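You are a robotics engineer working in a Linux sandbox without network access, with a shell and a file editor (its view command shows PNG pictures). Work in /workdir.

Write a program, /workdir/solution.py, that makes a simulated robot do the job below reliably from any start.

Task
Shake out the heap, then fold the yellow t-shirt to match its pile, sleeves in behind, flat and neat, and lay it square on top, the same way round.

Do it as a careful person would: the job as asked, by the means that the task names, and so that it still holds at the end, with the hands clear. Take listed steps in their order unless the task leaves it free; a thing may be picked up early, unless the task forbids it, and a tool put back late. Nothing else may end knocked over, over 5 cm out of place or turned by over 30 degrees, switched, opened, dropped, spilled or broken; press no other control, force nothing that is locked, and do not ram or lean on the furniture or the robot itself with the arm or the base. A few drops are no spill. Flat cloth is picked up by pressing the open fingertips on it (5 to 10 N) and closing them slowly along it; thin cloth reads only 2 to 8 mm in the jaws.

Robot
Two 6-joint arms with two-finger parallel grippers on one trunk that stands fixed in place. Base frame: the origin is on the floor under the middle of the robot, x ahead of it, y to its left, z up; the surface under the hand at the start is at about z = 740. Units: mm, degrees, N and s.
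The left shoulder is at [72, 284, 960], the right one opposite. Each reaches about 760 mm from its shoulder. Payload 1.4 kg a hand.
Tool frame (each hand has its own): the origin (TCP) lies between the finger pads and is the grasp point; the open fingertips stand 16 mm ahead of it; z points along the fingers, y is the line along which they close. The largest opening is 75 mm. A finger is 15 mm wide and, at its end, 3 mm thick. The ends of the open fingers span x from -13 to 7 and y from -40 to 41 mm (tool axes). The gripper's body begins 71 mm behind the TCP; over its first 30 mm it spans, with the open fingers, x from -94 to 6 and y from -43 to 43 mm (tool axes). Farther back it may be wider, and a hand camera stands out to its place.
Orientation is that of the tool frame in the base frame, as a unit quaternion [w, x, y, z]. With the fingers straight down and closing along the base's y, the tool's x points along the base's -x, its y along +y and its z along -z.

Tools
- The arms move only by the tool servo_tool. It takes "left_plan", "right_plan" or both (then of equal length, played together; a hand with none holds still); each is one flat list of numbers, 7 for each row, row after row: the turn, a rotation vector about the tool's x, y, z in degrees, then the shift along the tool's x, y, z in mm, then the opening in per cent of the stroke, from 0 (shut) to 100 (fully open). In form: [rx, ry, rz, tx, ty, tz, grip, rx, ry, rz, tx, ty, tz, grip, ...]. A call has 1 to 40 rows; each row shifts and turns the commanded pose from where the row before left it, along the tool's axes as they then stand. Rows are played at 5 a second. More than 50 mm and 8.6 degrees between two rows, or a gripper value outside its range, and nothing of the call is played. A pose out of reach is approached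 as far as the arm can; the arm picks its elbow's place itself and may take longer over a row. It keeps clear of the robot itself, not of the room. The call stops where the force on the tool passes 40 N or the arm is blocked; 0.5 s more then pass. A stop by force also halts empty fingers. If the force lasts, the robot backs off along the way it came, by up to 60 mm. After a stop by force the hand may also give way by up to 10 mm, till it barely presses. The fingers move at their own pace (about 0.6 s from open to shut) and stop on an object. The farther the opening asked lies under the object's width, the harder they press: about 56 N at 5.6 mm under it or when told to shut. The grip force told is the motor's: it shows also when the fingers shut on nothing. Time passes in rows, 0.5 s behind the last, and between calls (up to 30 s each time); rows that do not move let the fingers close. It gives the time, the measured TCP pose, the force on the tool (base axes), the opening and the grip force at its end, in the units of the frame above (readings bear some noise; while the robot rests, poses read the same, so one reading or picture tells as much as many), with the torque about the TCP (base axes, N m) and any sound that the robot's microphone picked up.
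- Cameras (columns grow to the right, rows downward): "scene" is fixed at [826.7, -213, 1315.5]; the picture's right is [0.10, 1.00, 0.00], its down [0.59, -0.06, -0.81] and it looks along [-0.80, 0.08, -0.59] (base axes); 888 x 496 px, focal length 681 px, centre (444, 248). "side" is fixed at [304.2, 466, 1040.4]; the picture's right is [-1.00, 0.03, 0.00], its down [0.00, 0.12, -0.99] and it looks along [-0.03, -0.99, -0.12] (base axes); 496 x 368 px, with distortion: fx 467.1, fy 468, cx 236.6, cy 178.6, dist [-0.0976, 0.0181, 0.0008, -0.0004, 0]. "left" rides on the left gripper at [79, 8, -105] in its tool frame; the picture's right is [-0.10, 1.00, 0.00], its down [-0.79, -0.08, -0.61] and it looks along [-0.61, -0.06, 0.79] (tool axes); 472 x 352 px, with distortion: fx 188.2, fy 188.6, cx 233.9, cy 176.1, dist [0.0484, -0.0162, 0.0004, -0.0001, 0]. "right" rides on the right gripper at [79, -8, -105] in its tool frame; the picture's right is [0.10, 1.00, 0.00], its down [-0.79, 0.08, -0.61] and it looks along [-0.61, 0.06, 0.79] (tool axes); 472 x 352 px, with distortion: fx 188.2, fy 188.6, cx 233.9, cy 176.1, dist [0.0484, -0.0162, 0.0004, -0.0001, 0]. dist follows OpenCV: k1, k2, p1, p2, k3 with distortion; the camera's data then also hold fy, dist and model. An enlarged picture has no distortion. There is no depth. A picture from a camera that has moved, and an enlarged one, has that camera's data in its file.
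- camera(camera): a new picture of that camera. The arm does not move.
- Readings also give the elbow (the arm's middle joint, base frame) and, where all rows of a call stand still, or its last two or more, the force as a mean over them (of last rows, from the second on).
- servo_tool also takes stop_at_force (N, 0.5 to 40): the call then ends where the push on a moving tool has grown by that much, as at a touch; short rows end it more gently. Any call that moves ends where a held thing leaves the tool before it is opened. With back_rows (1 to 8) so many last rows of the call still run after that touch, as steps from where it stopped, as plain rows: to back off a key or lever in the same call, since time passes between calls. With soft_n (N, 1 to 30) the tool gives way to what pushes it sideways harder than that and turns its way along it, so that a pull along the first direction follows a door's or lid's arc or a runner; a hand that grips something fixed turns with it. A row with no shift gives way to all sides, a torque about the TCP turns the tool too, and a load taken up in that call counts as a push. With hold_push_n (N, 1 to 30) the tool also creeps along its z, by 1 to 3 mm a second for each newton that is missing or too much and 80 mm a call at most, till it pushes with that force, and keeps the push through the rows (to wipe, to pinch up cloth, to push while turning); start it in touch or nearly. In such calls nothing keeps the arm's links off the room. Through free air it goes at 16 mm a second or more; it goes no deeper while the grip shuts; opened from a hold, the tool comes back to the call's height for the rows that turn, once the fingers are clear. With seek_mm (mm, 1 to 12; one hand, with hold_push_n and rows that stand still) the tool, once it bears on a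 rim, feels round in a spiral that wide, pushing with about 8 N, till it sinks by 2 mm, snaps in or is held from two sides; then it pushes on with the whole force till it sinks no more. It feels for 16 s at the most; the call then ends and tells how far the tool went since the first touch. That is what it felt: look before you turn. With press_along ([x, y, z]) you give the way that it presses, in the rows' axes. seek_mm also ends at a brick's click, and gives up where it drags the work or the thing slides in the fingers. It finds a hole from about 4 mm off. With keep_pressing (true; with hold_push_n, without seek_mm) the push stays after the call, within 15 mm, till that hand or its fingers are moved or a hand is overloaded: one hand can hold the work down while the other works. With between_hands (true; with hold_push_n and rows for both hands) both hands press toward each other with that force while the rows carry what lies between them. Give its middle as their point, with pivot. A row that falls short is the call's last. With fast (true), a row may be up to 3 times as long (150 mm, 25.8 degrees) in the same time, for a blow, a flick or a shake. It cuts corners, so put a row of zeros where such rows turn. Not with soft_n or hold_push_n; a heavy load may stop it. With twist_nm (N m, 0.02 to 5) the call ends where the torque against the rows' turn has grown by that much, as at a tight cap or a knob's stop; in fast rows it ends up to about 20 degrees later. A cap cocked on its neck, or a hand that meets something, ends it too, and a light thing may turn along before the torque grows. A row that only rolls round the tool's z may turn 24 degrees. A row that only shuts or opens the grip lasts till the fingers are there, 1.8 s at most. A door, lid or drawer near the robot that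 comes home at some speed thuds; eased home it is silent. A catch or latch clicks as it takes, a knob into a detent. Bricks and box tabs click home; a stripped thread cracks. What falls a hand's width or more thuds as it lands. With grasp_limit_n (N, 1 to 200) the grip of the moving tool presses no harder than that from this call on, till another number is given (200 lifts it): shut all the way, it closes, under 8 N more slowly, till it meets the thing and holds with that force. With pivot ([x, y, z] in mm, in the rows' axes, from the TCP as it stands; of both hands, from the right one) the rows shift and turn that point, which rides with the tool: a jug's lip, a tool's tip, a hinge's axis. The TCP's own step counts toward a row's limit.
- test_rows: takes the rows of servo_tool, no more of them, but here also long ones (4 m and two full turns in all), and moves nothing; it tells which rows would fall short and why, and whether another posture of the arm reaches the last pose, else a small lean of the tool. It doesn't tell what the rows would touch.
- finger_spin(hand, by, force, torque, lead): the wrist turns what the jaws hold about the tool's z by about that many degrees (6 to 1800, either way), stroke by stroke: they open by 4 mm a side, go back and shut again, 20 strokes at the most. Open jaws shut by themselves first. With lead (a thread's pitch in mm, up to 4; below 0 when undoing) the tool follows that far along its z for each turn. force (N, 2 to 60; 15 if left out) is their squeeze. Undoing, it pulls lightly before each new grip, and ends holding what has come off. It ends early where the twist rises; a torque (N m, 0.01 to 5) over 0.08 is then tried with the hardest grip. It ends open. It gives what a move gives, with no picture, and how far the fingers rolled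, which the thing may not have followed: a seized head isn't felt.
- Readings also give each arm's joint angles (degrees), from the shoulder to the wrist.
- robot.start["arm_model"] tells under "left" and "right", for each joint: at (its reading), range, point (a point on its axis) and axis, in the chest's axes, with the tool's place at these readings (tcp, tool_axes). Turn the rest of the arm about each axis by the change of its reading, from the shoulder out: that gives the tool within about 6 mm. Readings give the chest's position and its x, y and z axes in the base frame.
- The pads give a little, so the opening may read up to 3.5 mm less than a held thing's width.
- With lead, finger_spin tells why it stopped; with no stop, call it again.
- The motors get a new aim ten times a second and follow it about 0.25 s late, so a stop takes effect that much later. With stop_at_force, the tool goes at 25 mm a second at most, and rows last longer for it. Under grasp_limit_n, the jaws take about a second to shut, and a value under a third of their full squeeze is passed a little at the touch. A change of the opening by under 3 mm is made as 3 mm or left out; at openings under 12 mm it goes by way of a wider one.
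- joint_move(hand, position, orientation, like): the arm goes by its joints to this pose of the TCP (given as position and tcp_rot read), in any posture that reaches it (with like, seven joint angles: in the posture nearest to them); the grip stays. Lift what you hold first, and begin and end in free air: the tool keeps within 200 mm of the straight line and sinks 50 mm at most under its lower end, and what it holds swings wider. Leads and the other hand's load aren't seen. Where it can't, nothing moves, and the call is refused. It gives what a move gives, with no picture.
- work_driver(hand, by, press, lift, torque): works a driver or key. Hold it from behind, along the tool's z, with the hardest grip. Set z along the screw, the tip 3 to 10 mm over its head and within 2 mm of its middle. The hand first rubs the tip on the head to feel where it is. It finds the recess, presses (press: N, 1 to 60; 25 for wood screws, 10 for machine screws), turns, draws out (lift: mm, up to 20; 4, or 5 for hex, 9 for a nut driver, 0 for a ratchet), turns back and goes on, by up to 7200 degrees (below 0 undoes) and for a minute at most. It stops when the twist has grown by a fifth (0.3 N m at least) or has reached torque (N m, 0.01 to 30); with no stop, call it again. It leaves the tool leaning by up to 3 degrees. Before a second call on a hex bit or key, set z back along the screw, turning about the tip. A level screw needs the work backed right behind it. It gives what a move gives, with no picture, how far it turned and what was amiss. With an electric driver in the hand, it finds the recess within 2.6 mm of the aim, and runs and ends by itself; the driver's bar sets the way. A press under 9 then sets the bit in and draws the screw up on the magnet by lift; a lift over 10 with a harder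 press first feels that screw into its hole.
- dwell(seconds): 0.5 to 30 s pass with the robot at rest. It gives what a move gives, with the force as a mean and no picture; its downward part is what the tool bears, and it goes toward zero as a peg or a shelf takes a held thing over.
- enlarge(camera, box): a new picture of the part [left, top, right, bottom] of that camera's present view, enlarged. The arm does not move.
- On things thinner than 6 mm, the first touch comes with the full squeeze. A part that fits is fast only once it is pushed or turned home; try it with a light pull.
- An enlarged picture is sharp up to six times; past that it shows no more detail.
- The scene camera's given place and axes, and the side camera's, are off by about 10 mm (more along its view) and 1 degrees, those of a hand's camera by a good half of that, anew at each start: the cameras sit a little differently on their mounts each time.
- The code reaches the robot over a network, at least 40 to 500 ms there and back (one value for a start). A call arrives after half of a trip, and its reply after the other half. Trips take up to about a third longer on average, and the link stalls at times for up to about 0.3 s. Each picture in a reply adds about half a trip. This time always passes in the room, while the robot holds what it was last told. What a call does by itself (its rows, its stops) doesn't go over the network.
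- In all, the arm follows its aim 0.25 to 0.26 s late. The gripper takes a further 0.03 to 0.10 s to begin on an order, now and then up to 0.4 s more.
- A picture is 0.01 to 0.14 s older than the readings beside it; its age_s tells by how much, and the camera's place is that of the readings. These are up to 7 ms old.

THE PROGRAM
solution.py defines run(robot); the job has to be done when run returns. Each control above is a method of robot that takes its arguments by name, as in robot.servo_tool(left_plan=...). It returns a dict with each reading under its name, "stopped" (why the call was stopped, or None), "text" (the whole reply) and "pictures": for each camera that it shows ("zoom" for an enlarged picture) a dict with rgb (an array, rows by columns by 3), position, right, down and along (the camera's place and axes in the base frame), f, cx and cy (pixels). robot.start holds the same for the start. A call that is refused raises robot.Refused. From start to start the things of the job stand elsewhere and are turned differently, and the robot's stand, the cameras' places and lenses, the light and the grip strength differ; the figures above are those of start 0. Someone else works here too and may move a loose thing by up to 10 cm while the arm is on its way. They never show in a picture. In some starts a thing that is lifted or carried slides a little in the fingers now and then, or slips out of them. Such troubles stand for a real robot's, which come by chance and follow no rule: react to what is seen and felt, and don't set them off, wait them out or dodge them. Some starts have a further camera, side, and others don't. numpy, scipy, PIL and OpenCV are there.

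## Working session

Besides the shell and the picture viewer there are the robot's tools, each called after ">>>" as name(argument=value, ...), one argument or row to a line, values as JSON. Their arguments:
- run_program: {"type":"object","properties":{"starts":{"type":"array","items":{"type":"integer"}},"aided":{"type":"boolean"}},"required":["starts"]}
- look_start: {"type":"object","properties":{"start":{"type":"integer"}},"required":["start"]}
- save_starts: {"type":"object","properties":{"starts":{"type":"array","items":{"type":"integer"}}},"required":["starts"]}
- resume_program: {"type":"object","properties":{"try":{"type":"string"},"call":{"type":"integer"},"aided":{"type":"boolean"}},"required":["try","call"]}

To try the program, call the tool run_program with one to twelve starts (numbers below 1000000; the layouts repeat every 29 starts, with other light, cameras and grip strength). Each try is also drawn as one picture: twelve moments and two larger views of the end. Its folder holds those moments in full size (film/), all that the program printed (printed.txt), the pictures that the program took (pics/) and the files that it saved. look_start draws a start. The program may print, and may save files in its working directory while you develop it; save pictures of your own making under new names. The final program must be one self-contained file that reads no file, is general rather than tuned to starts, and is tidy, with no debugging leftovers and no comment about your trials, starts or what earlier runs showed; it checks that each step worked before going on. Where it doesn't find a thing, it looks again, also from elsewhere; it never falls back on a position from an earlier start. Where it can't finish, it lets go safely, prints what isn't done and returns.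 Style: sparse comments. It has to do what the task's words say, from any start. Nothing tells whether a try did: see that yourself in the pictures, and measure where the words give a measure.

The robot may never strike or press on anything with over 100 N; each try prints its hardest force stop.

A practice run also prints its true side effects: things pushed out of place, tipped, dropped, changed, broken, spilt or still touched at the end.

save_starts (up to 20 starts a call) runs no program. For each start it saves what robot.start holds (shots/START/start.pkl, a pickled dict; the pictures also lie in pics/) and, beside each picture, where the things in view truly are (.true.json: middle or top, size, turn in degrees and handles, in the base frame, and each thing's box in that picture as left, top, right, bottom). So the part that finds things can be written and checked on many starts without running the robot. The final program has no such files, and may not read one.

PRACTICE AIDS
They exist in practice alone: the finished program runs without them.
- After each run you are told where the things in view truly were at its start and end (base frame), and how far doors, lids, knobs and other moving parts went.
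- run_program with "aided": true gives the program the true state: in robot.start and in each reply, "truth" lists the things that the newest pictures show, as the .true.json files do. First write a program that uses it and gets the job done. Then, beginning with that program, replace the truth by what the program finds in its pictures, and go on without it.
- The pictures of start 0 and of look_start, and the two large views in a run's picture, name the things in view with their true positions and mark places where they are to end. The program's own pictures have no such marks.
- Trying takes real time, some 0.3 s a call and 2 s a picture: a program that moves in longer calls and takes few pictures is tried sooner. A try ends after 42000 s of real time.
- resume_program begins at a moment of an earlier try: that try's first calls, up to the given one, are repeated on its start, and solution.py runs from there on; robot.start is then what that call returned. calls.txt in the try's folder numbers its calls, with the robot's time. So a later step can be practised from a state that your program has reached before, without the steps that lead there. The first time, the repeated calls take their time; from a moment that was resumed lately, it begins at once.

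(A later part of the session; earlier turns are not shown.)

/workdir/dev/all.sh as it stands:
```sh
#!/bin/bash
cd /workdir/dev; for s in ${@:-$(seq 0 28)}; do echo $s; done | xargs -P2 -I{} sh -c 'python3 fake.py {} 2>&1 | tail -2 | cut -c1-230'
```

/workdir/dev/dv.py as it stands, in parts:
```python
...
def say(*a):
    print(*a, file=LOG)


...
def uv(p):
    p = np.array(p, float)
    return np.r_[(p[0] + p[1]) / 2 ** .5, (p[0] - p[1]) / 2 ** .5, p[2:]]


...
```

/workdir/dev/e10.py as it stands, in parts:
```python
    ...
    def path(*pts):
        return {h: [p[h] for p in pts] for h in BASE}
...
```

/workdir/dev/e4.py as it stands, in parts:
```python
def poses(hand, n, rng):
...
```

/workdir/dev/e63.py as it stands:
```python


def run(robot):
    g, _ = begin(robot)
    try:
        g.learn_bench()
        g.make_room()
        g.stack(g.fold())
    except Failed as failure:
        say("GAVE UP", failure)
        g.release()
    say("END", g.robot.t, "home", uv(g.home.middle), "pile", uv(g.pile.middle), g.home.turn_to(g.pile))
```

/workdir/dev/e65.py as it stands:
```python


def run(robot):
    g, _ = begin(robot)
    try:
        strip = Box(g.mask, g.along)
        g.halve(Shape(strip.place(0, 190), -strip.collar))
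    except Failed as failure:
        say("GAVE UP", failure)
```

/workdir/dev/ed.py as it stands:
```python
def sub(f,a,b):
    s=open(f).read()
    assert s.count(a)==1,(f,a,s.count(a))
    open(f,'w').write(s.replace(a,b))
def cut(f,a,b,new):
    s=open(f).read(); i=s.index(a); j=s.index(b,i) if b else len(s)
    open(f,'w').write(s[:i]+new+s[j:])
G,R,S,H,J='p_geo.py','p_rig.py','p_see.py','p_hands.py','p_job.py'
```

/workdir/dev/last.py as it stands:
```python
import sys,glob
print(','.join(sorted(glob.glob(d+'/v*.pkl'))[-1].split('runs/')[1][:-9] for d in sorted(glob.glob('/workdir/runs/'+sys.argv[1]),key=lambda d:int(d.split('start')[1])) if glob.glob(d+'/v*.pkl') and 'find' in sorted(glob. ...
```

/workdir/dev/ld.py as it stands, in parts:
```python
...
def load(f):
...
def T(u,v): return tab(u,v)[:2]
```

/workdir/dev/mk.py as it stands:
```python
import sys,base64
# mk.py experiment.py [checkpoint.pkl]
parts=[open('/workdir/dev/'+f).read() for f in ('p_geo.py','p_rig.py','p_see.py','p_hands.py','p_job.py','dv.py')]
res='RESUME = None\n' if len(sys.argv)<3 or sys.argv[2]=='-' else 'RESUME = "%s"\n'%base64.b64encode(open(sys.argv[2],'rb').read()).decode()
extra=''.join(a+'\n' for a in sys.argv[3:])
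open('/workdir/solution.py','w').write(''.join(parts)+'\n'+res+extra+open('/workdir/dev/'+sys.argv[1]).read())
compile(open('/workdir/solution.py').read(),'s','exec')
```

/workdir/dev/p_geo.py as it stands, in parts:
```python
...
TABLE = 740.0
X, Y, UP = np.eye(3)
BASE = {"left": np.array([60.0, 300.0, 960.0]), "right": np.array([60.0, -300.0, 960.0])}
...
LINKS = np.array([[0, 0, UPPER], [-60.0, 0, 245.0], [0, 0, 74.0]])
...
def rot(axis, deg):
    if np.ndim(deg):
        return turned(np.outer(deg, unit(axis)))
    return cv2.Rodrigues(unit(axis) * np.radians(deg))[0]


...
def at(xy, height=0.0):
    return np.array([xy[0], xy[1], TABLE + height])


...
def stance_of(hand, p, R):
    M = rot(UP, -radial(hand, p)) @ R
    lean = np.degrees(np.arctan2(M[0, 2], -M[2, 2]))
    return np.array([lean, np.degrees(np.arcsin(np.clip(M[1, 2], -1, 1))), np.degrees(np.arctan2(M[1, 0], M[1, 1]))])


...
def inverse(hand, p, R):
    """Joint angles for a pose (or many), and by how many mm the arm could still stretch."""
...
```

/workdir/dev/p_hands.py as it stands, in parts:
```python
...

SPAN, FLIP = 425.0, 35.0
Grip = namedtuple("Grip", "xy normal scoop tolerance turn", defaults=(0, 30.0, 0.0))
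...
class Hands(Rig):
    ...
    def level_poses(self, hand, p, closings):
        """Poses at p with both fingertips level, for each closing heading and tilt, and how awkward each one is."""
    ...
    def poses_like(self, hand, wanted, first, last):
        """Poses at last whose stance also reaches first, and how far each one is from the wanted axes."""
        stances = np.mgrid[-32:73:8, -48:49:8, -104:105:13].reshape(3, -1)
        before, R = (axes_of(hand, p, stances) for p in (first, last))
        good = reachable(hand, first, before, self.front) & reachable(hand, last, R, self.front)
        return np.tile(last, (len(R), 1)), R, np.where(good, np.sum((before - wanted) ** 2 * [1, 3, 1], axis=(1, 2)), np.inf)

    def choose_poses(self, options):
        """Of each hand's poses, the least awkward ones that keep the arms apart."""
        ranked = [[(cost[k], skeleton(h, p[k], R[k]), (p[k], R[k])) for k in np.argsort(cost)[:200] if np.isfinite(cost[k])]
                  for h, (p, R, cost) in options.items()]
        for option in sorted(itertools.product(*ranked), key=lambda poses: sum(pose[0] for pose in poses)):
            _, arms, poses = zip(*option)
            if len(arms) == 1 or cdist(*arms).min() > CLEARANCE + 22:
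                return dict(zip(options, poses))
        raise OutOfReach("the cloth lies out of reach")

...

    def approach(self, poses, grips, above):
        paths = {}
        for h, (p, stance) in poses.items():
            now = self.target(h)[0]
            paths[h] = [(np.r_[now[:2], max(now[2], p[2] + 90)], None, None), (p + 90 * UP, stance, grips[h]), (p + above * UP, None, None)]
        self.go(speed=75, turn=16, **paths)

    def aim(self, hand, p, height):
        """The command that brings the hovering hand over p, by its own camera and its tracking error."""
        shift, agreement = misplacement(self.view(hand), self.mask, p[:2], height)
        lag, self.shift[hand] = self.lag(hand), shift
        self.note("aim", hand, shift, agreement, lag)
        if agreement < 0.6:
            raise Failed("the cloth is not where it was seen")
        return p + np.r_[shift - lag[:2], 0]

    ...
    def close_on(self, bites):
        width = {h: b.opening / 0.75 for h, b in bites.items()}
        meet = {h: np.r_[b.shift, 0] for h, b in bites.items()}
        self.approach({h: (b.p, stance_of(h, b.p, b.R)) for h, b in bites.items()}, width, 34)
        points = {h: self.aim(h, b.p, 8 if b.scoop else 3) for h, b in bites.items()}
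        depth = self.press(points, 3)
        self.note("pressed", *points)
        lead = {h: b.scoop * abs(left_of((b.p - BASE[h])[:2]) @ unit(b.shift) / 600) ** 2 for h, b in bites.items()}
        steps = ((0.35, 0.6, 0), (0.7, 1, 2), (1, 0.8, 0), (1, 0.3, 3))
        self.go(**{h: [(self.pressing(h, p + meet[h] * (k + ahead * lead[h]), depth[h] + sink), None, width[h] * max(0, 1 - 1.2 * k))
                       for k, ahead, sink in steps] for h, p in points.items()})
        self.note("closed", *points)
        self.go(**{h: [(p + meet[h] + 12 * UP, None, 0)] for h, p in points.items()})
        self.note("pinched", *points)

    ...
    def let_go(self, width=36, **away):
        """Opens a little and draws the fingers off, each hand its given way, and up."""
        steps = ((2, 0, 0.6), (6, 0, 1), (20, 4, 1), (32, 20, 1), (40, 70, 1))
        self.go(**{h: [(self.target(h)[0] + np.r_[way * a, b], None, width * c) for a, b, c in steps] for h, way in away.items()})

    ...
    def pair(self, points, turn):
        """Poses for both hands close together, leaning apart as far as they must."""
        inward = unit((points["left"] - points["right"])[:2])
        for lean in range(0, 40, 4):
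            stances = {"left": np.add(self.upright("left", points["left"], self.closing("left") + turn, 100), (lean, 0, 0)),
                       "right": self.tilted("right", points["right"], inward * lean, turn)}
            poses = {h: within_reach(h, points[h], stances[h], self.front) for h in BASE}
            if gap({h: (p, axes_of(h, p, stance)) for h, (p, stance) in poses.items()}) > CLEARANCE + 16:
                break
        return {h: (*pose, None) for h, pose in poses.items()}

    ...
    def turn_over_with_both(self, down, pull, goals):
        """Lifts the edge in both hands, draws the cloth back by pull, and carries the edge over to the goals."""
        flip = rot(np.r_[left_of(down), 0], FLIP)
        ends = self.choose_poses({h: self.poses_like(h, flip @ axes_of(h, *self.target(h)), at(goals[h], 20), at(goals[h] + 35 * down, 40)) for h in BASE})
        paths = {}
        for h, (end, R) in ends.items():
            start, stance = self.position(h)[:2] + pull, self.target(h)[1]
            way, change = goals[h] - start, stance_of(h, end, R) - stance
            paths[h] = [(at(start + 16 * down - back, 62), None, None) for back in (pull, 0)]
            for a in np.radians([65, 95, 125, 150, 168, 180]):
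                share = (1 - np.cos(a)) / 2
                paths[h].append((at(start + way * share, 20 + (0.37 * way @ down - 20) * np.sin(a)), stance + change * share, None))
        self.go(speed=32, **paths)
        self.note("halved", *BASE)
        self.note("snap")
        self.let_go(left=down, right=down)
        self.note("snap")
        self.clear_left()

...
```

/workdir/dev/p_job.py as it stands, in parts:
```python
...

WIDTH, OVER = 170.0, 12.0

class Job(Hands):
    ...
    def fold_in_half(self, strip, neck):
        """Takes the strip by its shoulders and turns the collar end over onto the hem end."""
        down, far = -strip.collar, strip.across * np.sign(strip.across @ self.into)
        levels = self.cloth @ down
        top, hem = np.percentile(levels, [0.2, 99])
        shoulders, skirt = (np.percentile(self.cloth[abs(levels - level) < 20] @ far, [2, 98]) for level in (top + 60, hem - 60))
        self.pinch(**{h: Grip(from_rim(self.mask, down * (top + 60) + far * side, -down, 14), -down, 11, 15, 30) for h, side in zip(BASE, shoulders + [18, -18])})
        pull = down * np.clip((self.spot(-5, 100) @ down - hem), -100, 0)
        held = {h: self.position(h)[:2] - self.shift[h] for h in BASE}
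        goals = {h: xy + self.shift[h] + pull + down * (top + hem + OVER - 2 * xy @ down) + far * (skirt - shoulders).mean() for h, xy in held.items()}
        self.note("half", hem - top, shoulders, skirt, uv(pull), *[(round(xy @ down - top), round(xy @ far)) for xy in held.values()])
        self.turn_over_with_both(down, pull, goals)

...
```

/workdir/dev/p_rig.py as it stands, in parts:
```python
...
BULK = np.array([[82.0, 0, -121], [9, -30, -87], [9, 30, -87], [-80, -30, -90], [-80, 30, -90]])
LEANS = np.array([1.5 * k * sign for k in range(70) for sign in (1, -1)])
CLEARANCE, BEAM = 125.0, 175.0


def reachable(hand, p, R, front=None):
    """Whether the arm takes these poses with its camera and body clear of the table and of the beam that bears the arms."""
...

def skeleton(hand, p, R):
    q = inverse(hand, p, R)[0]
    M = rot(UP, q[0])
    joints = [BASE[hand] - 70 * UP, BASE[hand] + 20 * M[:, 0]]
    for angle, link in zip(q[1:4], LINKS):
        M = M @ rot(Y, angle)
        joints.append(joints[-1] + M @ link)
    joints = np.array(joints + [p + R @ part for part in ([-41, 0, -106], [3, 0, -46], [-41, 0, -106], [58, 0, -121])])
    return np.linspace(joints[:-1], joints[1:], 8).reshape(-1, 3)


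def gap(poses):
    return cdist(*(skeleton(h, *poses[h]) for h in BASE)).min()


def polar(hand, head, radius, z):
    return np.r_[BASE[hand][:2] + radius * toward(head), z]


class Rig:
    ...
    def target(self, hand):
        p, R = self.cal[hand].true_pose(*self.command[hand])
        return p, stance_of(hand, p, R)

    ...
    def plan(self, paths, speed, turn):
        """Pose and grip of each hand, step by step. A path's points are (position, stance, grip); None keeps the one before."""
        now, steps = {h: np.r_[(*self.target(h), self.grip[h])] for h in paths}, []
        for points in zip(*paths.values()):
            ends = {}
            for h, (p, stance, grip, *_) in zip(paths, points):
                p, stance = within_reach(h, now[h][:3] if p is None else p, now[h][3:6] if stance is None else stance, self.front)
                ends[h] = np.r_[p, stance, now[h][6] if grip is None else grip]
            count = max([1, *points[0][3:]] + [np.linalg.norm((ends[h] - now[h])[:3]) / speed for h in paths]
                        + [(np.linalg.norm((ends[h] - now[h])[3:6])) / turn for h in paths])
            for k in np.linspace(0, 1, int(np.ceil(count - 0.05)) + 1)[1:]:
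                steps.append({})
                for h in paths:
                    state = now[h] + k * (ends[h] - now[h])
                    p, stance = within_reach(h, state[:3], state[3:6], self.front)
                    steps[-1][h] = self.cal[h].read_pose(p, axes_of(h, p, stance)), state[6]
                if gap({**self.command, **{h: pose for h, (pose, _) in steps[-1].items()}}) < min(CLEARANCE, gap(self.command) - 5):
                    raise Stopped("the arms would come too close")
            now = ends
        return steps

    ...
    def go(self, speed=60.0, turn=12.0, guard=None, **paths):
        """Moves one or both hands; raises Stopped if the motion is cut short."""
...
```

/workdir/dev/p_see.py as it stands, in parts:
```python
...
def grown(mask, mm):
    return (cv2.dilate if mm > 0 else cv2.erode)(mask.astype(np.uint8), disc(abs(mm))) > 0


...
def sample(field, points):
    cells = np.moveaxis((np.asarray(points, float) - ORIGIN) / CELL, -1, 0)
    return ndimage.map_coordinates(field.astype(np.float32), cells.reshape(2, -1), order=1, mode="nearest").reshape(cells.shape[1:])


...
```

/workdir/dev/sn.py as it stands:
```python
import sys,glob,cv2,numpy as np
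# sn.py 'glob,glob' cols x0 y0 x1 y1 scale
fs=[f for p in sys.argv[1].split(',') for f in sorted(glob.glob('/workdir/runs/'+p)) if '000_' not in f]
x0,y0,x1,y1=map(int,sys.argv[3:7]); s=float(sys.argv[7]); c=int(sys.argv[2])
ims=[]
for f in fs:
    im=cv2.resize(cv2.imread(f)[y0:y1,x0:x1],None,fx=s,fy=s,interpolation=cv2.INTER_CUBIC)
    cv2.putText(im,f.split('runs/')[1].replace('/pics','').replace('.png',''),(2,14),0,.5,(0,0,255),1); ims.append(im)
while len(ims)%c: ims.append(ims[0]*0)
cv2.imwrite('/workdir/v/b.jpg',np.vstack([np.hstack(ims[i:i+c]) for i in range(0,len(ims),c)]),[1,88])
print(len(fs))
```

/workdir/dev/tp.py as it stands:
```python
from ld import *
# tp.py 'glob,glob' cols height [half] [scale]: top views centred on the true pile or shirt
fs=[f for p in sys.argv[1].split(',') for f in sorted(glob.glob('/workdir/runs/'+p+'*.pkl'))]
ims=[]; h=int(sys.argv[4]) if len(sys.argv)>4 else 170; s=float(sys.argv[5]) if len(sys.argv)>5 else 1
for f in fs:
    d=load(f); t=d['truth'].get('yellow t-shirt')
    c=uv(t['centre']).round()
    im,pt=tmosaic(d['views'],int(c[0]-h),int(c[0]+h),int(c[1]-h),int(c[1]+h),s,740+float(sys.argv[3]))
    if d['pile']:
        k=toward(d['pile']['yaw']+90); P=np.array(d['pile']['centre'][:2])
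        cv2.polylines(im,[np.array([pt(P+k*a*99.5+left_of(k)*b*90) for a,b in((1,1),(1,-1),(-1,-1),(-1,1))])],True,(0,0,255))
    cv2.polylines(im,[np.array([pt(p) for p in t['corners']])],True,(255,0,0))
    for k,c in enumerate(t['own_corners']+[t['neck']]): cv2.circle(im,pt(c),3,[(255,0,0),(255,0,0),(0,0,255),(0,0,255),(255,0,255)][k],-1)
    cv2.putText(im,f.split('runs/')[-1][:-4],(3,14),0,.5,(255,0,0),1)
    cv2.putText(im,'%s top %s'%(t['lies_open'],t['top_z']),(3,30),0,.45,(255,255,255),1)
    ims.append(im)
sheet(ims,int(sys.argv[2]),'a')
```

```bash
cd /workdir/dev && cat > t_gap2.py <<'E'
from ld import *
import collections
ok,bad=pickle.load(open('/tmp/okbad.pkl','rb'))
def joints(hand,p,R):
    q=inverse(hand,p,R)[0]; M=rot(UP,q[0]); J=[BASE[hand]-70*UP,BASE[hand]+20*M[:,0]]
    for a,l in zip(q[1:4],LINKS): M=M@rot(Y,a); J.append(J[-1]+M@l)
    J=np.array(J); return np.linspace(J[:-1],J[1:],6).reshape(-1,3)
def G(poses,ra,S):
    pts=[np.vstack([joints(h,*poses[h]),poses[h][0]+S[:,:3]@poses[h][1].T]) for h in BASE]
    r=np.r_[np.full(24,ra),S[:,3]]
    return (cdist(*pts)-r-r[:,None]).min()
print('old bad',np.percentile([gap(p)-125 for p in bad],[50,90,97,99,100]),'ok',np.percentile([gap(p)-125 for p in ok],[0,2,10,25,50]))
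for ra,S in [(62,[[-41,0,-140,50],[-41,0,-105,52],[0,0,-55,28],[0,0,-12,16],[75,0,-121,26],[30,0,-121,25]]),
             (66,[[-41,0,-140,50],[-41,0,-105,50],[0,0,-55,25],[0,0,-12,16],[75,0,-121,24],[30,0,-121,22]]),
             (66,[[-41,0,-140,55],[-41,0,-105,55],[0,0,-55,30],[0,0,-12,18],[75,0,-121,28],[30,0,-121,25]]),
             (56,[[-41,0,-140,55],[-41,0,-105,55],[0,0,-55,30],[0,0,-12,18],[75,0,-121,28],[30,0,-121,25]])]:
    S=np.array(S,float)
    print(ra,'bad',np.percentile([G(p,ra,S) for p in bad],[50,90,97,99,100]),'ok',np.percentile([G(p,ra,S) for p in ok],[0,2,10,25,50]))
E
python3 t_gap2.py
```

```text
old bad [-50.7  -7.6   7.1  12.1  16. ] ok [-119.7  -93.2  -61.3  -39.9    5.6]
62 bad [-19.    8.5  17.1  19.3  20.5] ok [-75.7 -50.1 -25.8  -3.1  32.1]
66 bad [-19.7   3.8   9.5  11.3  12.5] ok [-71.7 -46.5 -22.8  -1.4  32. ]
66 bad [-25.6   1.9   9.1  11.3  12.5] ok [-80.7 -55.1 -31.4  -8.9  25.6]
56 bad [-22.5  10.1  20.8  26.5  31.8] ok [-80.7 -55.1 -31.2  -7.6  32. ]
```

```bash
cd /workdir/dev && python3 - <<'E'
import json,glob
th={}
for f in glob.glob('/workdir/shots/8/pics/*.true.json'):
    for t in json.load(open(f))['things']: th[t['name']]=t
for t in th.values():
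    c=t['centre']; print(t['name'],round((c[0]+c[1])/2**.5),round((c[0]-c[1])/2**.5),t.get('size'),t.get('top_z'))
E
python3 - <<'E'
import sys; sys.path.insert(0,'/workdir/dev')
import os; os.chdir('/workdir/dev')
from ed import *
sub(R,"CLEARANCE, BEAM = 125.0, 175.0\n","""BEAM = 175.0
SPHERES = np.array([[-41.0, 0, -140], [-41, 0, -105], [0, 0, -55], [0, 0, -12], [75, 0, -121], [30, 0, -121]])
RADII = np.r_[[63.0] * 24, 52, 52, 26, 18, 25, 22]
""")
cut(R,"    joints = np.array(joints + [p","def polar","""    return np.vstack([*np.linspace(joints[:-1], joints[1:], 6), p + SPHERES @ R.T])


def clearance(arms):
    return (cdist(*arms) - RADII - RADII[:, None]).min()


def gap(poses):
    return clearance([skeleton(h, *poses[h]) for h in BASE])


""")
sub(R,"def skeleton(hand, p, R):\n",'def skeleton(hand, p, R):\n    """The middles of spheres that cover the arm and the hand."""\n')
sub(R,"< min(CLEARANCE, gap(self.command) - 5)","< min(0, gap(self.command) - 5)")
sub(H,"cdist(*arms).min() > CLEARANCE + 22","clearance(arms) > 22")
sub(H,"> CLEARANCE + 16","> 20")
cut(H,"    def approach(","    def aim(","""    def approach(self, poses, grips, above):
        for h, (p, stance) in reversed(poses.items()):
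            now = self.target(h)[0]
            self.go(speed=75, turn=16, **{h: [(np.r_[now[:2], max(now[2], p[2] + 90)], None, None), (p + 90 * UP, stance, grips[h]), (p + above * UP, None, None)]})

""")
sub(H,"""        good = reachable(hand, first, before, self.front) & reachable(hand, last, R, self.front)
""","""        parts = last + BULK @ np.swapaxes(R, 1, 2)
        grazing = (sample(grown(self.clutter, 35), parts[..., :2]) > 0) & (parts[..., 2] < TABLE + 120)
        good = reachable(hand, first, before, self.front) & reachable(hand, last, R, self.front) & ~grazing.any(1)
""")
sub(J,"WIDTH, OVER = 170.0, 12.0","WIDTH, OVER = 170.0, -5.0")
E
cd /workdir/dev; python3 mk.py e63.py && ./all.sh 0 5 21 8 && python3 mk.py e65.py ../runs/058_start8/c196.pkl
```

```text
yellow t-shirt 159 455 None 852.0
steel pot -140 470 [48.0, 48.0, 56.0] None
brass sieve -213 455 [38.0, 38.0, 49.0] None
splash ring -282 470 [48.0, 48.0, 14.0] None
start 5 ['FAILED the arms would come too close', 'FAILED the arms would come too close', 'FAILED the arms would come too close', 'GAVE UP the shirt could not be folded in half', 'END 230.5999999999999 home [456. 605.] pile [456. 6
start 0 ['END 355.5999999999996 home [473. 642.] pile [473. 647.] 0.22994613647460938'] pushes 4 slides 1
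start 21 ['FAILED the arms would come too close', 'FAILED the arms would come too close', 'FAILED the arms would come too close', 'GAVE UP the shirt could not be folded in half', 'END 269.19999999999993 home [338. 660.] pile [414.
start 8 ['FAILED the arms would come too close', 'FAILED the arms would come too close', 'FAILED the arms would come too close', 'GAVE UP the shirt could not be folded in half', 'END 220.59999999999988 home [510. 532.] pile [510. 
```

```bash
cd /workdir/dev && cat > /tmp/dbg.py <<'E'


import traceback
_plan=Rig.plan
def plan(g,paths,speed,turn):
    try: return _plan(g,paths,speed,turn)
    except Stopped:
        say('CLOSE',[f.name for f in traceback.extract_stack()[-5:-1]],'gap now',gap(g.command))
        for h in BASE: say('   now',h,uv(g.target(h)[0]),g.target(h)[1])
        for h in paths:
            for pt in paths[h]: say('    ',h,None if pt[0] is None else uv(pt[0]),pt[1])
        raise
Rig.plan=plan
E
cat /tmp/dbg.py >> dv.py; python3 mk.py e63.py && ./all.sh 5 8; grep -m1 -A22 CLOSE /tmp/fake8/log.txt;  grep -m1 -A22 CLOSE /tmp/fake5/log.txt
```

```text
start 8 ['FAILED the arms would come too close', 'FAILED the arms would come too close', 'FAILED the arms would come too close', 'GAVE UP the shirt could not be folded in half', 'END 220.59999999999988 home [510. 532.] pile [510. 
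start 5 ['FAILED the arms would come too close', 'FAILED the arms would come too close', 'FAILED the arms would come too close', 'GAVE UP the shirt could not be folded in half', 'END 230.5999999999999 home [456. 605.] pile [456. 6
CLOSE ['pinch', 'close_on', 'approach', 'go'] gap now 332.07722382431155
   now left [424.  14. 985.] [10. -0. -0.]
   now right [340. 530. 781.] [ 24. -25.  41.]
     left [424.  14. 985.] None
     left [339. 396. 839.] [ 59. -18.   1.]
     left [339. 396. 783.] None
    FAILED the arms would come too close
== shirt #185 t=193 real 16 top 852.0 open 0.21
CLOSE ['pinch', 'close_on', 'approach', 'go'] gap now 332.63995496082964
   now left [424.  14. 985.] [10. -0. -0.]
   now right [338. 530. 781.] [ 22. -25.  41.]
     left [424.  14. 985.] None
     left [341. 397. 839.] [ 59. -18.   1.]
     left [341. 397. 783.] None
    FAILED the arms would come too close
== shirt #197 t=205 real 17 top 852.0 open 0.21
CLOSE ['pinch', 'close_on', 'approach', 'go'] gap now 334.24869588824777
   now left [424.  14. 985.] [10. -0. -0.]
   now right [337. 532. 781.] [ 23. -25.  41.]
     left [424.  14. 985.] None
     left [341. 397. 839.] [ 59. -18.   1.]
     left [341. 397. 783.] None
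    FAILED the arms would come too close
CLOSE ['pinch', 'close_on', 'approach', 'go'] gap now 416.90109030437327
   now left [424.  14. 985.] [10.  0. -0.]
   now right [280. 628. 781.] [ 26. -22.  30.]
     left [424.  14. 985.] None
     left [282. 494. 839.] [ 60. -13.  -2.]
     left [282. 494. 783.] None
    FAILED the arms would come too close
== shirt #197 t=204 real 18 top 852.0 open 0.21
CLOSE ['pinch', 'close_on', 'approach', 'go'] gap now 417.73396558340744
   now left [424.  14. 985.] [10.  0. -0.]
   now right [281. 629. 781.] [ 26. -22.  29.]
     left [424.  14. 985.] None
     left [284. 496. 839.] [ 60. -13.  -2.]
     left [284. 496. 783.] None
    FAILED the arms would come too close
== shirt #209 t=215 real 18 top 852.0 open 0.21
CLOSE ['pinch', 'close_on', 'approach', 'go'] gap now 417.51772011416085
   now left [424.  14. 985.] [10.  0. -0.]
   now right [281. 629. 781.] [ 26. -22.  29.]
     left [424.  14. 985.] None
     left [283. 496. 839.] [ 60. -13.  -2.]
     left [283. 496. 783.] None
    FAILED the arms would come too close
```

```bash
cd /workdir/dev && cat ld.py; cat > t_cl.py <<'E'
from ld import *
g=object.__new__(Job); g.front=np.r_[T(0,1),350]
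for U,V0 in ((340,396),(300,396),(280,494),(240,494)):
  print(U,V0)
  for off in (0,-10,-20,-30,-40):
    p,R,cl,roll,cost=g.level_poses('right',at(T(U,V0+134)),[45-off,225-off])
    if np.isinf(cost.min()): print(off,'no'); continue
    k=cost.argmin(); r=(p[k],R[k])
    out=[]
    for offl in (-20,0,20):
        p2,R2,cl2,roll2,c2=g.level_poses('left',at(T(U,V0)),[45-offl,225-offl])
        for m in (0,20):
            for j in np.argsort(c2):
                if np.isfinite(c2[j]) and gap({'right':r,'left':(p2[j],R2[j])})>m: out.append(round(np.degrees(np.arccos(-R2[j][2,2])))); break
            else: out.append(-1)
    print('  ',off,stance_of('right',*r),out)
E
python3 t_cl.py
```

```text
import pickle,glob,os,sys
import numpy as np, cv2
from vis import sheet
src=''.join(open('/workdir/dev/'+f).read() for f in ('p_geo.py','p_rig.py','p_see.py','p_hands.py','p_job.py') if os.path.exists('/workdir/dev/'+f))
exec(compile(src,'lib','exec'))
np.set_printoptions(precision=1,suppress=True,linewidth=200)
def tab(u,v,z=740): return np.array([(u+v)/2**.5,(u-v)/2**.5,z])
def uv(p):
    p=np.array(p,float); return np.r_[(p[0]+p[1])/2**.5,(p[0]-p[1])/2**.5,p[2:]]
def load(f):
    d=pickle.load(open(f,'rb'))
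    cal={}
    for h,c in d['cal'].items():
        cal[h]=Calibration(h); cal[h].__dict__.update(c)
        if 'gripper' in c: cal[h].clear=ndimage.binary_erosion(~c['gripper'],iterations=4)
    V=[]
    old=cal['right'].x[12]>.2 and 'gripper' in d['cal']['right']
    if old:
        X=pickle.load(open('/workdir/dev/newcal.pkl','rb'))[int(f.split('start')[1].split('/')[0])]
        for h in cal: cal[h].x=X[h]
    for x in d['views']:
        v=View.__new__(View); v.__dict__.update(x); V.append(v)
        if old: cal[v.hand].correct(v)
        if not hasattr(v,'clear'):
            v.clear=cal[v.hand].clear
    for v in V:
        if getattr(v,'colour',None) is None: v.colour=table_colour([w for w in V if w.hand==v.hand],v.clear) if not any(getattr(w,'colour',None) is not None and w.hand==v.hand for w in V) else [w.colour for w in V if getattr(w,'colour',None) is not None and w.hand==v.hand][0]
    d['views']=V; d['cal']=cal
    return d
def tmosaic(views,u0=-250,u1=620,v0=280,v1=980,s=1.5,z=743):
    # table frame picture: u to the left, v upward (as the robot sees it)
    Vv,U=np.meshgrid(np.arange(v1,v0,-s),np.arange(u1,u0,-s),indexing='ij')
    P=np.stack([(U+Vv)/2**.5,(U-Vv)/2**.5,U*0+z],-1)
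    out=np.zeros(U.shape+(3,),np.float32); W=np.zeros(U.shape,np.float32)
    for v in views:
        px=v.project(P).astype(np.float32)
        im=cv2.remap(v.rgb,px[...,0],px[...,1],cv2.INTER_LINEAR).astype(np.float32)
        ok=cv2.remap(v.clear.astype(np.uint8),px[...,0],px[...,1],cv2.INTER_NEAREST)>0
        d=P-v.p; r=np.linalg.norm(d,axis=-1)
        w=ok*((-d[...,2]/r)**2*400/r*(v.K[0,0]/188)**.3)**20
        out+=im*w[...,None]; W+=w
    im=(out/np.maximum(W,1e-30)[...,None]).astype(np.uint8)
    def pt(p):
        q=uv(p); return int((u1-q[0])/s),int((v1-q[1])/s)
    for u in range(int(np.ceil(u0/100))*100,u1,100):
        c=int((u1-u)/s); im[::6,c:c+1]=(255,255,255); cv2.putText(im,str(u),(c,im.shape[0]-3),0,.4,(255,0,0))
    for v in range(int(np.ceil(v0/100))*100,v1,100):
        r=int((v1-v)/s); im[r:r+1,::6]=(255,255,255); cv2.putText(im,str(v),(0,r),0,.4,(255,0,0))
    return im,pt
def drawn(f,truth=True,**kw):
    d=load(f); im,pt=tmosaic(d['views'],**kw)
    t=d['truth'].get('yellow t-shirt')
    if truth and t and 'own_corners' in t:
        for k,c in enumerate(t['own_corners']+[t['neck']]): cv2.circle(im,pt(c),3,[(255,0,0),(255,0,0),(0,0,255),(0,0,255),(255,0,255)][k],-1)
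    cv2.putText(im,f.split('runs/')[-1][:-4],(3,14),0,.5,(255,0,0),1)
    return im

def uvview(img,u0=-250,u1=620,v0=280,v1=980,s=1.5):
    Vv,U=np.meshgrid(np.arange(v1,v0,-s),np.arange(u1,u0,-s),indexing='ij')
    P=(np.stack([(U+Vv)/2**.5,(U-Vv)/2**.5],-1)-ORIGIN)/CELL
    im=cv2.remap(np.clip(img,0,255).astype(np.uint8),P[...,1].astype(np.float32),P[...,0].astype(np.float32),cv2.INTER_LINEAR)
    def pt(p):
        q=uv(p); return int((u1-q[0])/s),int((v1-q[1])/s)
    return im,pt
def edge(m): return m&~ndimage.binary_erosion(m)
def T(u,v): return tab(u,v)[:2]
340 396
   0 [ 21.7 -34.4  54.8] [-1, -1, -1, -1, -1, -1]
   -10 [ 21.2 -24.5  46.9] [60, -1, 52, -1, 48, -1]
   -20 [ 21.7 -18.2  38.1] [48, -1, 40, 60, 36, 52]
   -30 [ 20.8 -12.3  29.3] [28, 56, 28, 44, 24, 40]
   -40 [22.5 -8.6 19.9] [20, 32, 20, 28, 24, 28]
300 396
   0 [ 10.4 -17.2  58. ] [52, 64, 52, 64, 52, 64]
   -10 [ 13.3 -15.1  47.8] [52, -1, 48, 64, 48, 60]
   -20 [ 12.5 -10.1  38.5] [44, 60, 40, 52, 36, 48]
   -30 [14.  -7.8 28.6] [32, 48, 28, 44, 28, 40]
   -40 [15.1 -5.3 18.9] [20, 36, 20, 32, 20, 28]
280 494
   0 [ 21.8 -24.1  45.6] [-1, -1, -1, -1, -1, -1]
   -10 [ 22.1 -17.7  36.8] [-1, -1, -1, -1, 48, -1]
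   -20 [ 24.7 -13.7  27.3] [48, -1, 44, -1, 44, -1]
   -30 [22.7 -8.1 18.7] [44, -1, 44, 44, 44, 44]
   -40 [23.7 -4.2  9.4] [44, 44, 44, 44, 44, 44]
240 494
   0 [ 13.8 -14.6  45.9] [-1, -1, -1, -1, -1, -1]
   -10 [ 16.1 -12.1  35.9] [-1, -1, 48, -1, 48, -1]
   -20 [17.9 -9.1 26.2] [48, -1, 44, -1, 44, -1]
   -30 [19.1 -6.  16.6] [44, -1, 44, 44, 44, 44]
   -40 [15.9 -2.1  7.4] [44, 44, 44, 44, 44, 44]
```

```bash
cd /workdir/dev && python3 - <<'E'
from ed import *
cut(H,"    def approach(","    def aim(","""    def approach(self, poses, grips, above):
        paths = {}
        for h, (p, stance) in poses.items():
            now = self.target(h)[0]
            lifted, over = (np.r_[now[:2], max(now[2], p[2] + 90)], None, None), (p + 90 * UP, stance, grips[h])
            paths[h] = [lifted, over if h == "right" else lifted, over, (p + above * UP, None, None)]
        self.go(speed=75, turn=16, **paths)

""")
sub(H,"""        self.approach({h: (b.p, stance_of(h, b.p, b.R)) for h, b in bites.items()}, width, 34)
""","""        camera = min((b.R @ BULK[0])[2] for b in bites.values())
        self.approach({h: (b.p, stance_of(h, b.p, b.R)) for h, b in bites.items()}, width, np.clip(85 - camera, 34, 70))
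""")
sub(J,"-down, 14), -down, 11, 15, 30)","-down, 14), -down, 11, 30, 30)")
E
python3 mk.py e63.py && ./all.sh 0 5 21 8 && python3 mk.py e65.py ../runs/058_start8/c196.pkl; for s in 0 5 21 8; do grep -B7 -A4 ' half ' /tmp/fake$s/log.txt | grep -E "pinched|halved|half"; done
```

```text
start 5 ['END 321.9999999999998 home [456. 605.] pile [445. 605.] 1.7899131774902344'] pushes 4 slides 2
start 0 ['END 351.59999999999957 home [473. 642.] pile [473. 647.] 0.22994613647460938'] pushes 4 slides 1
start 21 ['END 347.19999999999965 home [338. 660.] pile [340. 656.] 0.11154174804690342'] pushes 4 slides 1
start 8 ['END 308.7999999999997 home [510. 532.] pile [510. 532.] -0.2078399658203125'] pushes 4 slides 1
pinched  #205 t=227.4 l uv [276. 387. 759.] err [ 0. -0.  0.] F [0. 0. 0.] open 3 st [36. -9. -2.]
pinched  #205 t=227.4 r uv [276. 530. 755.] err [ 0.  0. -0.] F [0. 0. 0.] open 3 st [   3.   -2. -106.]
    half 381.84 [376. 549.] [376. 549.] [75.  0.] (26, 394) (24, 529)
halved   #206 t=231.8 l uv [ 28. 387. 760.] err [ 0. -0. -0.] F [0. 0. 0.] open 3 st [48. 16. -0.]
halved   #206 t=231.8 r uv [ 22. 530. 760.] err [ 0.  0. -0.] F [0. 0. 0.] open 3 st [  24.   16. -104.]
pinched  #189 t=199.8 l uv [267. 486. 760.] err [-0.  0.  0.] F [0. 0. 0.] open 3 st [44. -7. -4.]
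pinched  #189 t=199.8 r uv [264. 630. 758.] err [-0. -0. -0.] F [0. 0. 0.] open 3 st [ 25. -15.  16.]
    half 380.42 [475. 648.] [476. 649.] [82.  0.] (25, 493) (26, 634)
halved   #190 t=204.2 l uv [ 25. 487. 760.] err [ 0. -0.  0.] F [0. 0. 0.] open 3 st [64. 24. 13.]
halved   #190 t=204.2 r uv [ 23. 631. 760.] err [-0. -0. -0.] F [0. 0. 0.] open 3 st [48. 16. 13.]
pinched  #212 t=237.2 l uv [254. 434. 760.] err [0. 0. 0.] F [0. 0. 0.] open 3 st [ 39. -12.   2.]
pinched  #212 t=237.2 r uv [253. 580. 757.] err [-0.  0.  0.] F [0. 0. 0.] open 3 st [ 16. -14.  22.]
    half 380.42 [426. 598.] [428. 600.] [97.  0.] (27, 443) (24, 585)
halved   #213 t=241.6 l uv [ 30. 436. 760.] err [ 0. -0.  0.] F [0. 0. 0.] open 3 st [48. 16. 13.]
halved   #213 t=241.6 r uv [ 23. 582. 760.] err [0. 0. 0.] F [0. 0. 0.] open 3 st [40. 16. 13.]
pinched  #177 t=187.8 l uv [328. 386. 760.] err [ 0. -0.  0.] F [0. 0. 0.] open 3 st [ 38. -16.   8.]
pinched  #177 t=187.8 r uv [324. 532. 758.] err [-0. -0.  0.] F [0. 0. 0.] open 3 st [ 24. -19.  28.]
    half 380.55 [376. 549.] [377. 550.] [26.  0.] (24, 393) (24, 535)
halved   #178 t=191.8 l uv [ 27. 386. 760.] err [-0. -0.  0.] F [0. 0. 0.] open 3 st [56. 16. 13.]
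halved   #178 t=191.8 r uv [ 22. 532. 760.] err [-0. -0. -0.] F [0. 0. 0.] open 3 st [32.  8. 13.]
```

>>> resume_program(
  try="058_start8",
  call=196,
  aided=true,
)

```text
start 8: the program ran to its end; ended at 316 s after 27 calls; force stops 0; side effects: none; picture: runs/061_start8/film.png
truly, at the start (base frame, mm): yellow t-shirt middle [434.0, -209.0, 773.0], its own corners (two of the hem, then the upper outer ends) [[509.0, -264.0, 750.0], [469.0, -190.0, 741.0], [424.0, -107.0, 745.0], [402.0, -300.0, 741.0]], the middle of its top edge [346.0, -178.0, 745.0], 21% lying open; steel pot middle [233.0, -431.0, 768.0], turned 135.0 degrees; brass sieve middle [171.0, -472.0, 764.0], turned 135.0 degrees; splash ring middle [133.0, -532.0, 747.0], turned 135.0 degrees
truly, at the end (base frame, mm): yellow t-shirt middle [415.0, -278.0, 755.0], its own corners (two of the hem, then the upper outer ends) [[383.0, -352.0, 756.0], [343.0, -322.0, 745.0], [443.0, -318.0, 753.0], [445.0, -238.0, 750.0]], the middle of its top edge [368.0, -338.0, 750.0], 29% lying open; steel pot middle [233.0, -431.0, 768.0], turned 135.0 degrees; door middle [511.0, 581.0, 999.0], turned to 0.0 degrees (shut 0.0, open 100.0); brass sieve middle [171.0, -472.0, 764.0], turned 135.0 degrees; door lever middle [715.0, 377.0, 1021.0], turned to -0.0 degrees (shut 0.0, open 40.0)
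truly, parts that move: door turns from 0 (shut) to 100 (open) degrees: 0 at the start, 0 to 0 on the way, 0 at the end; door lever turns from 0 (shut) to 40 (open) degrees: -0 at the start, -0 to -0 on the way, -0 at the end
```

```bash
cd /workdir/dev && cat ../runs/061_start8/log.txt; ls ../runs/061_start8; python3 tp.py $(python3 last.py '061_*') 1 55 150 0.5; python3 sn.py '061_start8/pics/*scene.png' 2 200 100 750 450 1.0
```

```text
    aim left [-2.  4.] 0.97 [ 6.  1. 10.]
    aim right [ 4. -4.] 0.93 [ 4. -2.  6.]
pressed  #200 t=285.2 l uv [314. 383. 749.] err [ 4.  9. 23.] F [-0. -6. 11.] open 38.8 st [ 36. -10.   0.]
pressed  #200 t=285.2 r uv [317. 522. 746.] err [12.  8. 22.] F [1. 1. 8.] open 41.6 st [ 18. -14.  22.]
closed   #201 t=286.9 l uv [291. 393. 748.] err [ 2. 19. 25.] F [ 1. -1.  3.] open 0.0 st [ 36. -10.   0.]
closed   #201 t=286.9 r uv [305. 539. 746.] err [19. 12. 25.] F [-1. -1.  8.] open 3.5 st [ 18. -14.  22.]
pinched  #202 t=288.4 l uv [291. 384. 755.] err [-3. -1. -5.] F [-1.  0.  0.] open 0.0 st [ 35. -10.   0.]
pinched  #202 t=288.4 r uv [299. 534. 760.] err [1. 3. 3.] F [-2. -1. -0.] open 2.0 st [ 18. -14.  22.]
    aim left [ 4. -2.] 0.96 [ 1. -2.  6.]
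pressed  #205 t=292.3 l uv [306. 394. 748.] err [-2.  9. 22.] F [-1. -4. 10.] open 38.8 st [36. -7.  2.]
closed   #206 t=293.9 l uv [290. 403. 749.] err [ 3. 20. 27.] F [-0.  0.  4.] open 2.6 st [36. -7.  2.]
pinched  #207 t=294.9 l uv [290. 391. 753.] err [-2. -3. -7.] F [-0. -1. -1.] open 2.6 st [36. -7.  2.]
    half 380.76 [411. 576.] [410. 577.] [51. -7.] (31, 421) (38, 562)
halved   #208 t=299.4 l uv [ 32. 429. 770.] err [ 1.  4. 10.] F [-1. -2.  0.] open 2.5 st [40. 16. -0.]
halved   #208 t=299.4 r uv [ 56. 569. 764.] err [2. 4. 4.] F [0. 0. 1.] open 1.9 st [40. 24. 13.]
== shirt #219 t=311 real 238 top 792.0 open 0.29
== find #223 t=316 real 242 top 792.0 open 0.29 (508, 531, 78) (515, 523, 81)
    box [ 84. 495.] theta 172 [190. 197.] fill 0.94
c219.pkl
calls.txt
film
film.png
log.txt
pics
printed.txt
solution.py
v219_shirt.pkl
v223_find.pkl
2
```

View /workdir/v/a.jpg

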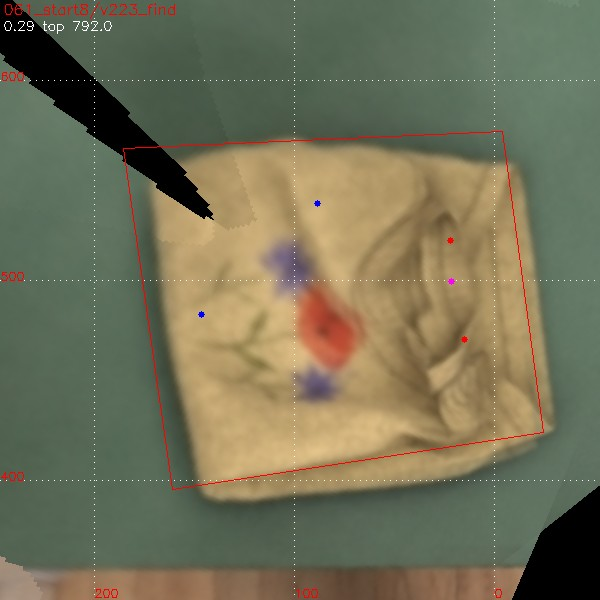

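View /workdir/v/b.jpg

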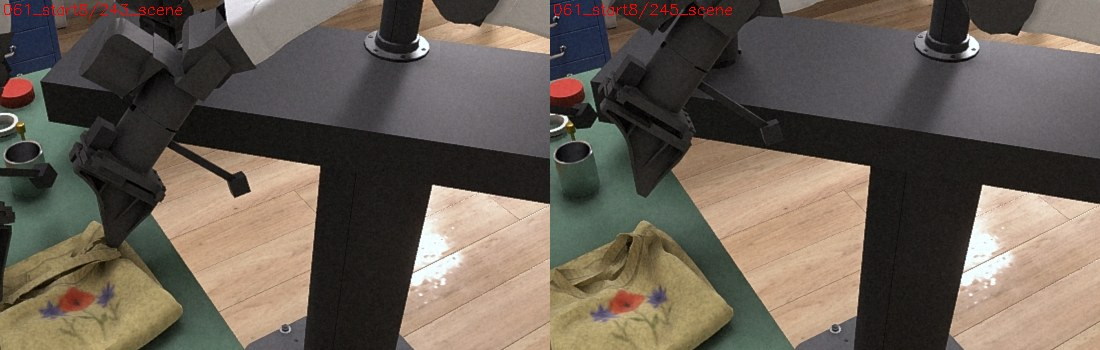

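```bash
cd /workdir/dev && python3 - <<'E'
from ed import *
sub(H,"SPAN, FLIP = 425.0, 35.0","SPAN, FLIP = 425.0, 25.0")
sub(H,"at(goals[h] + 35 * down, 40)","at(goals[h] + 60 * down, 40)")
sub(H,"self.let_go(left=down, right=down)","self.let_go(26, left=2 * down, right=2 * down)")
E
python3 mk.py e65.py ../runs/058_start8/c196.pkl
```

```text
(no output)
```

>>> resume_program(
  try="058_start8",
  call=196,
  aided=true,
)

```text
start 8: the program ran to its end; ended at 344 s after 43 calls; force stops 0; side effects: none; picture: runs/062_start8/film.png
truly, at the start (base frame, mm): yellow t-shirt middle [434.0, -209.0, 773.0], its own corners (two of the hem, then the upper outer ends) [[509.0, -264.0, 750.0], [469.0, -190.0, 741.0], [424.0, -107.0, 745.0], [402.0, -300.0, 741.0]], the middle of its top edge [346.0, -178.0, 745.0], 21% lying open; steel pot middle [233.0, -431.0, 768.0], turned 135.0 degrees; brass sieve middle [171.0, -472.0, 764.0], turned 135.0 degrees; splash ring middle [133.0, -532.0, 747.0], turned 135.0 degrees
truly, at the end (base frame, mm): yellow t-shirt middle [413.0, -293.0, 755.0], its own corners (two of the hem, then the upper outer ends) [[392.0, -359.0, 757.0], [346.0, -327.0, 746.0], [427.0, -338.0, 757.0], [416.0, -287.0, 745.0]], the middle of its top edge [381.0, -318.0, 771.0], 28% lying open; steel pot middle [233.0, -431.0, 768.0], turned 135.0 degrees; door middle [511.0, 581.0, 999.0], turned to 0.0 degrees (shut 0.0, open 100.0); brass sieve middle [171.0, -472.0, 764.0], turned 135.0 degrees; door lever middle [715.0, 377.0, 1021.0], turned to -0.0 degrees (shut 0.0, open 40.0); splash ring middle [133.0, -532.0, 747.0], turned 135.0 degrees
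truly, parts that move: door turns from 0 (shut) to 100 (open) degrees: 0 at the start, 0 to 0 on the way, 0 at the end; door lever turns from 0 (shut) to 40 (open) degrees: -0 at the start, -0 to -0 on the way, -0 at the end
```

```bash
cd /workdir/dev && tail -12 ../runs/062_start8/log.txt; python3 tp.py $(python3 last.py '062_*') 1 25 150 0.55; python3 sn.py '062_start8/pics/*scene.png' 2 50 200 500 496 1.1
```

```text
     left [-12. 432. 764.] None
     left [-36. 435. 780.] None
     left [-52. 437. 830.] None
     right [ 38. 564. 760.] None
     right [ 30. 565. 760.] None
     right [  2. 569. 764.] None
     right [-22. 572. 780.] None
     right [-38. 574. 830.] None
    FAILED the arms would come too close
== shirt #235 t=339 real 229 top 797.0 open 0.28
== find #239 t=344 real 233 top 797.0 open 0.28 (508, 531, 78) (515, 523, 81)
    box [ 76. 501.] theta 176 [183. 190.] fill 0.96
1
```

View /workdir/v/a.jpg

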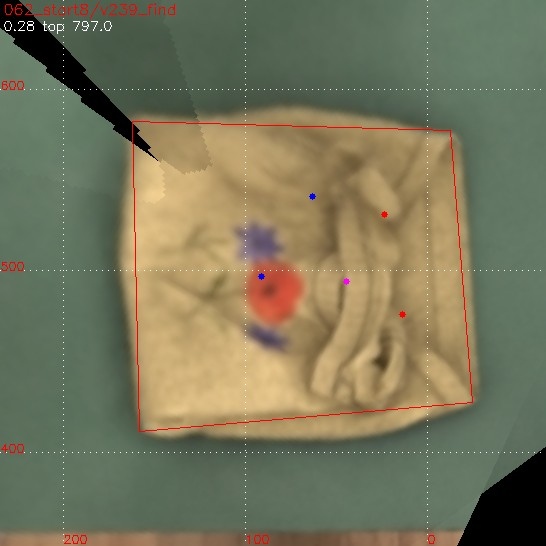

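View /workdir/v/b.jpg

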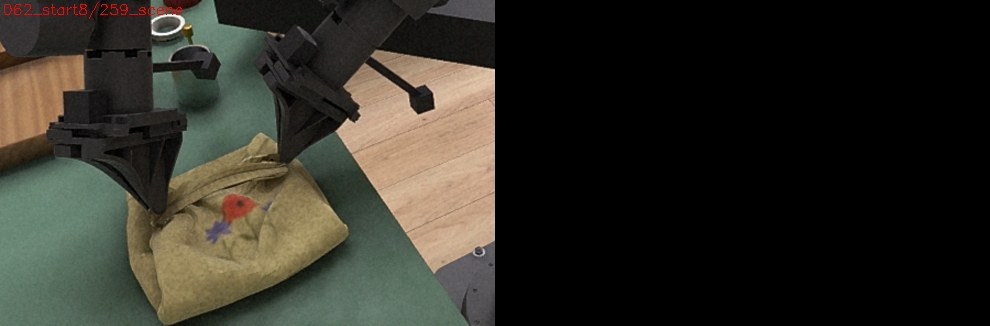

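```bash
cd /workdir/dev && cut -c1-150 ../runs/062_start8/log.txt | head -60
```

```text
    aim left [-2.  4.] 0.97 [5. 1. 9.]
    aim right [ 4. -2.] 0.93 [ 3. -3.  5.]
pressed  #200 t=285.2 l uv [315. 385. 749.] err [ 4.  9. 23.] F [-0. -5. 10.] open 38.8 st [ 36. -10.   0.]
pressed  #200 t=285.2 r uv [318. 521. 746.] err [12.  9. 22.] F [1. 1. 7.] open 41.6 st [ 18. -14.  22.]
closed   #201 t=286.8 l uv [291. 394. 748.] err [ 2. 20. 26.] F [ 1. -1.  3.] open 0.0 st [ 36. -10.   0.]
closed   #201 t=286.8 r uv [308. 537. 747.] err [20. 11. 25.] F [ 0. -0.  7.] open 3.4 st [ 18. -14.  22.]
pinched  #202 t=288.3 l uv [292. 385. 754.] err [-2. -1. -5.] F [-1.  0.  0.] open 0.0 st [ 35. -10.   0.]
pinched  #202 t=288.3 r uv [302. 532. 761.] err [2. 4. 4.] F [-1. -1. -0.] open 1.9 st [ 18. -14.  22.]
    aim left [ 2. -4.] 0.97 [ 3. -2.  8.]
pressed  #205 t=292.3 l uv [305. 392. 748.] err [ 1.  9. 23.] F [-1. -5. 10.] open 38.9 st [36. -7.  2.]
CLOSE ['fold_in_half', 'pinch', 'close_on', 'go'] gap now 15.532613153394422
   now left [304. 383. 726.] [36. -7.  2.]
   now right [301. 529. 757.] [ 18. -14.  22.]
     left [290. 383. 726.] None
     left [278. 382. 724.] None
     left [276. 383. 726.] None
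     left [283. 381. 723.] None
    FAILED the arms would come too close
== shirt #216 t=311 real 107 top 773.0 open 0.53
    aim left [-0. -0.] 0.97 [4. 1. 6.]
    aim right [ 4. -6.] 0.92 [3. 1. 6.]
pressed  #220 t=318.3 l uv [308. 392. 749.] err [ 3. 10. 23.] F [ 0. -2. 10.] open 33.8 st [ 31. -10.   1.]
pressed  #220 t=318.3 r uv [313. 532. 746.] err [11.  8. 21.] F [ 1. -1.  7.] open 46.6 st [19. -6. 15.]
closed   #221 t=320.1 l uv [290. 401. 748.] err [ 3. 21. 26.] F [1. 0. 4.] open 2.1 st [ 31. -10.   1.]
closed   #221 t=320.1 r uv [312. 536. 745.] err [12. 12. 23.] F [-2. -2.  5.] open 3.2 st [19. -6. 15.]
pinched  #222 t=321.1 l uv [291. 394. 759.] err [-0.  1. -0.] F [-0. -1. -0.] open 2.1 st [ 31. -10.   1.]
pinched  #222 t=321.1 r uv [306. 531. 754.] err [-5.  1. -3.] F [-3. -3.  1.] open 3.2 st [19. -6. 15.]
    half 374.85 [412. 577.] [410. 578.] [46. -6.] (29, 427) (29, 558)
halved   #223 t=325.5 l uv [ 30. 433. 770.] err [ 3.  6. 11.] F [ 1. -1.  0.] open 2.0 st [ 48.  16. -13.]
halved   #223 t=325.5 r uv [ 44. 567. 765.] err [2. 4. 5.] F [ 1. -0.  1.] open 3.1 st [32. 16. -0.]
CLOSE ['fold_in_half', 'turn_over_with_both', 'let_go', 'go'] gap now 55.5903255309706
   now left [ 27. 427. 760.] [ 48.  16. -13.]
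   now right [ 42. 564. 760.] [32. 16. -0.]
     left [ 23. 427. 760.] None
     left [ 15. 428. 760.] None
     left [-12. 432. 764.] None
     left [-36. 435. 780.] None
     left [-52. 437. 830.] None
     right [ 38. 564. 760.] None
     right [ 30. 565. 760.] None
     right [  2. 569. 764.] None
     right [-22. 572. 780.] None
     right [-38. 574. 830.] None
    FAILED the arms would come too close
== shirt #235 t=339 real 229 top 797.0 open 0.28
== find #239 t=344 real 233 top 797.0 open 0.28 (508, 531, 78) (515, 523, 81)
    box [ 76. 501.] theta 176 [183. 190.] fill 0.96
```

```bash
cd /workdir/dev && python3 - <<'E'
from ed import *
sub(R,"52, 52, 26, 18, 25, 22]","58, 58, 32, 24, 30, 28]")
sub(R,"< min(0, gap(self.command) - 5)","< min(-25, gap(self.command) - 5)")
sub(H,"clearance(arms) > 22","clearance(arms) > 20")
sub(H,"}) > 20:","}) > 16:")
sub(H,"at(goals[h] + 60 * down, 40)","at(goals[h] + 62 * down, 40)")
sub(H,"self.let_go(26, left=2 * down, right=2 * down)","self.let_go(26, left=1.8 * down, right=1.8 * down)")
sub(H,"(20, 4, 1), (32, 20, 1), (40, 70, 1))","(22, 3, 1), (32, 20, 1), (34, 70, 1))")
sub(J,"WIDTH, OVER = 170.0, -5.0","WIDTH, OVER = 170.0, 5.0")
E
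python3 mk.py e63.py && ./all.sh 0 5 21 8 && python3 mk.py e65.py ../runs/058_start8/c196.pkl
```

```text
start 5 ['END 321.7999999999997 home [456. 605.] pile [445. 605.] 1.7899131774902344'] pushes 4 slides 2
start 0 ['END 350.1999999999996 home [473. 642.] pile [473. 647.] 0.22994613647460938'] pushes 4 slides 1
start 8 ['END 308.59999999999974 home [510. 532.] pile [510. 532.] -0.2078399658203125'] pushes 4 slides 1
start 21 ['END 346.99999999999966 home [338. 660.] pile [340. 656.] 0.11154174804690342'] pushes 4 slides 1
```

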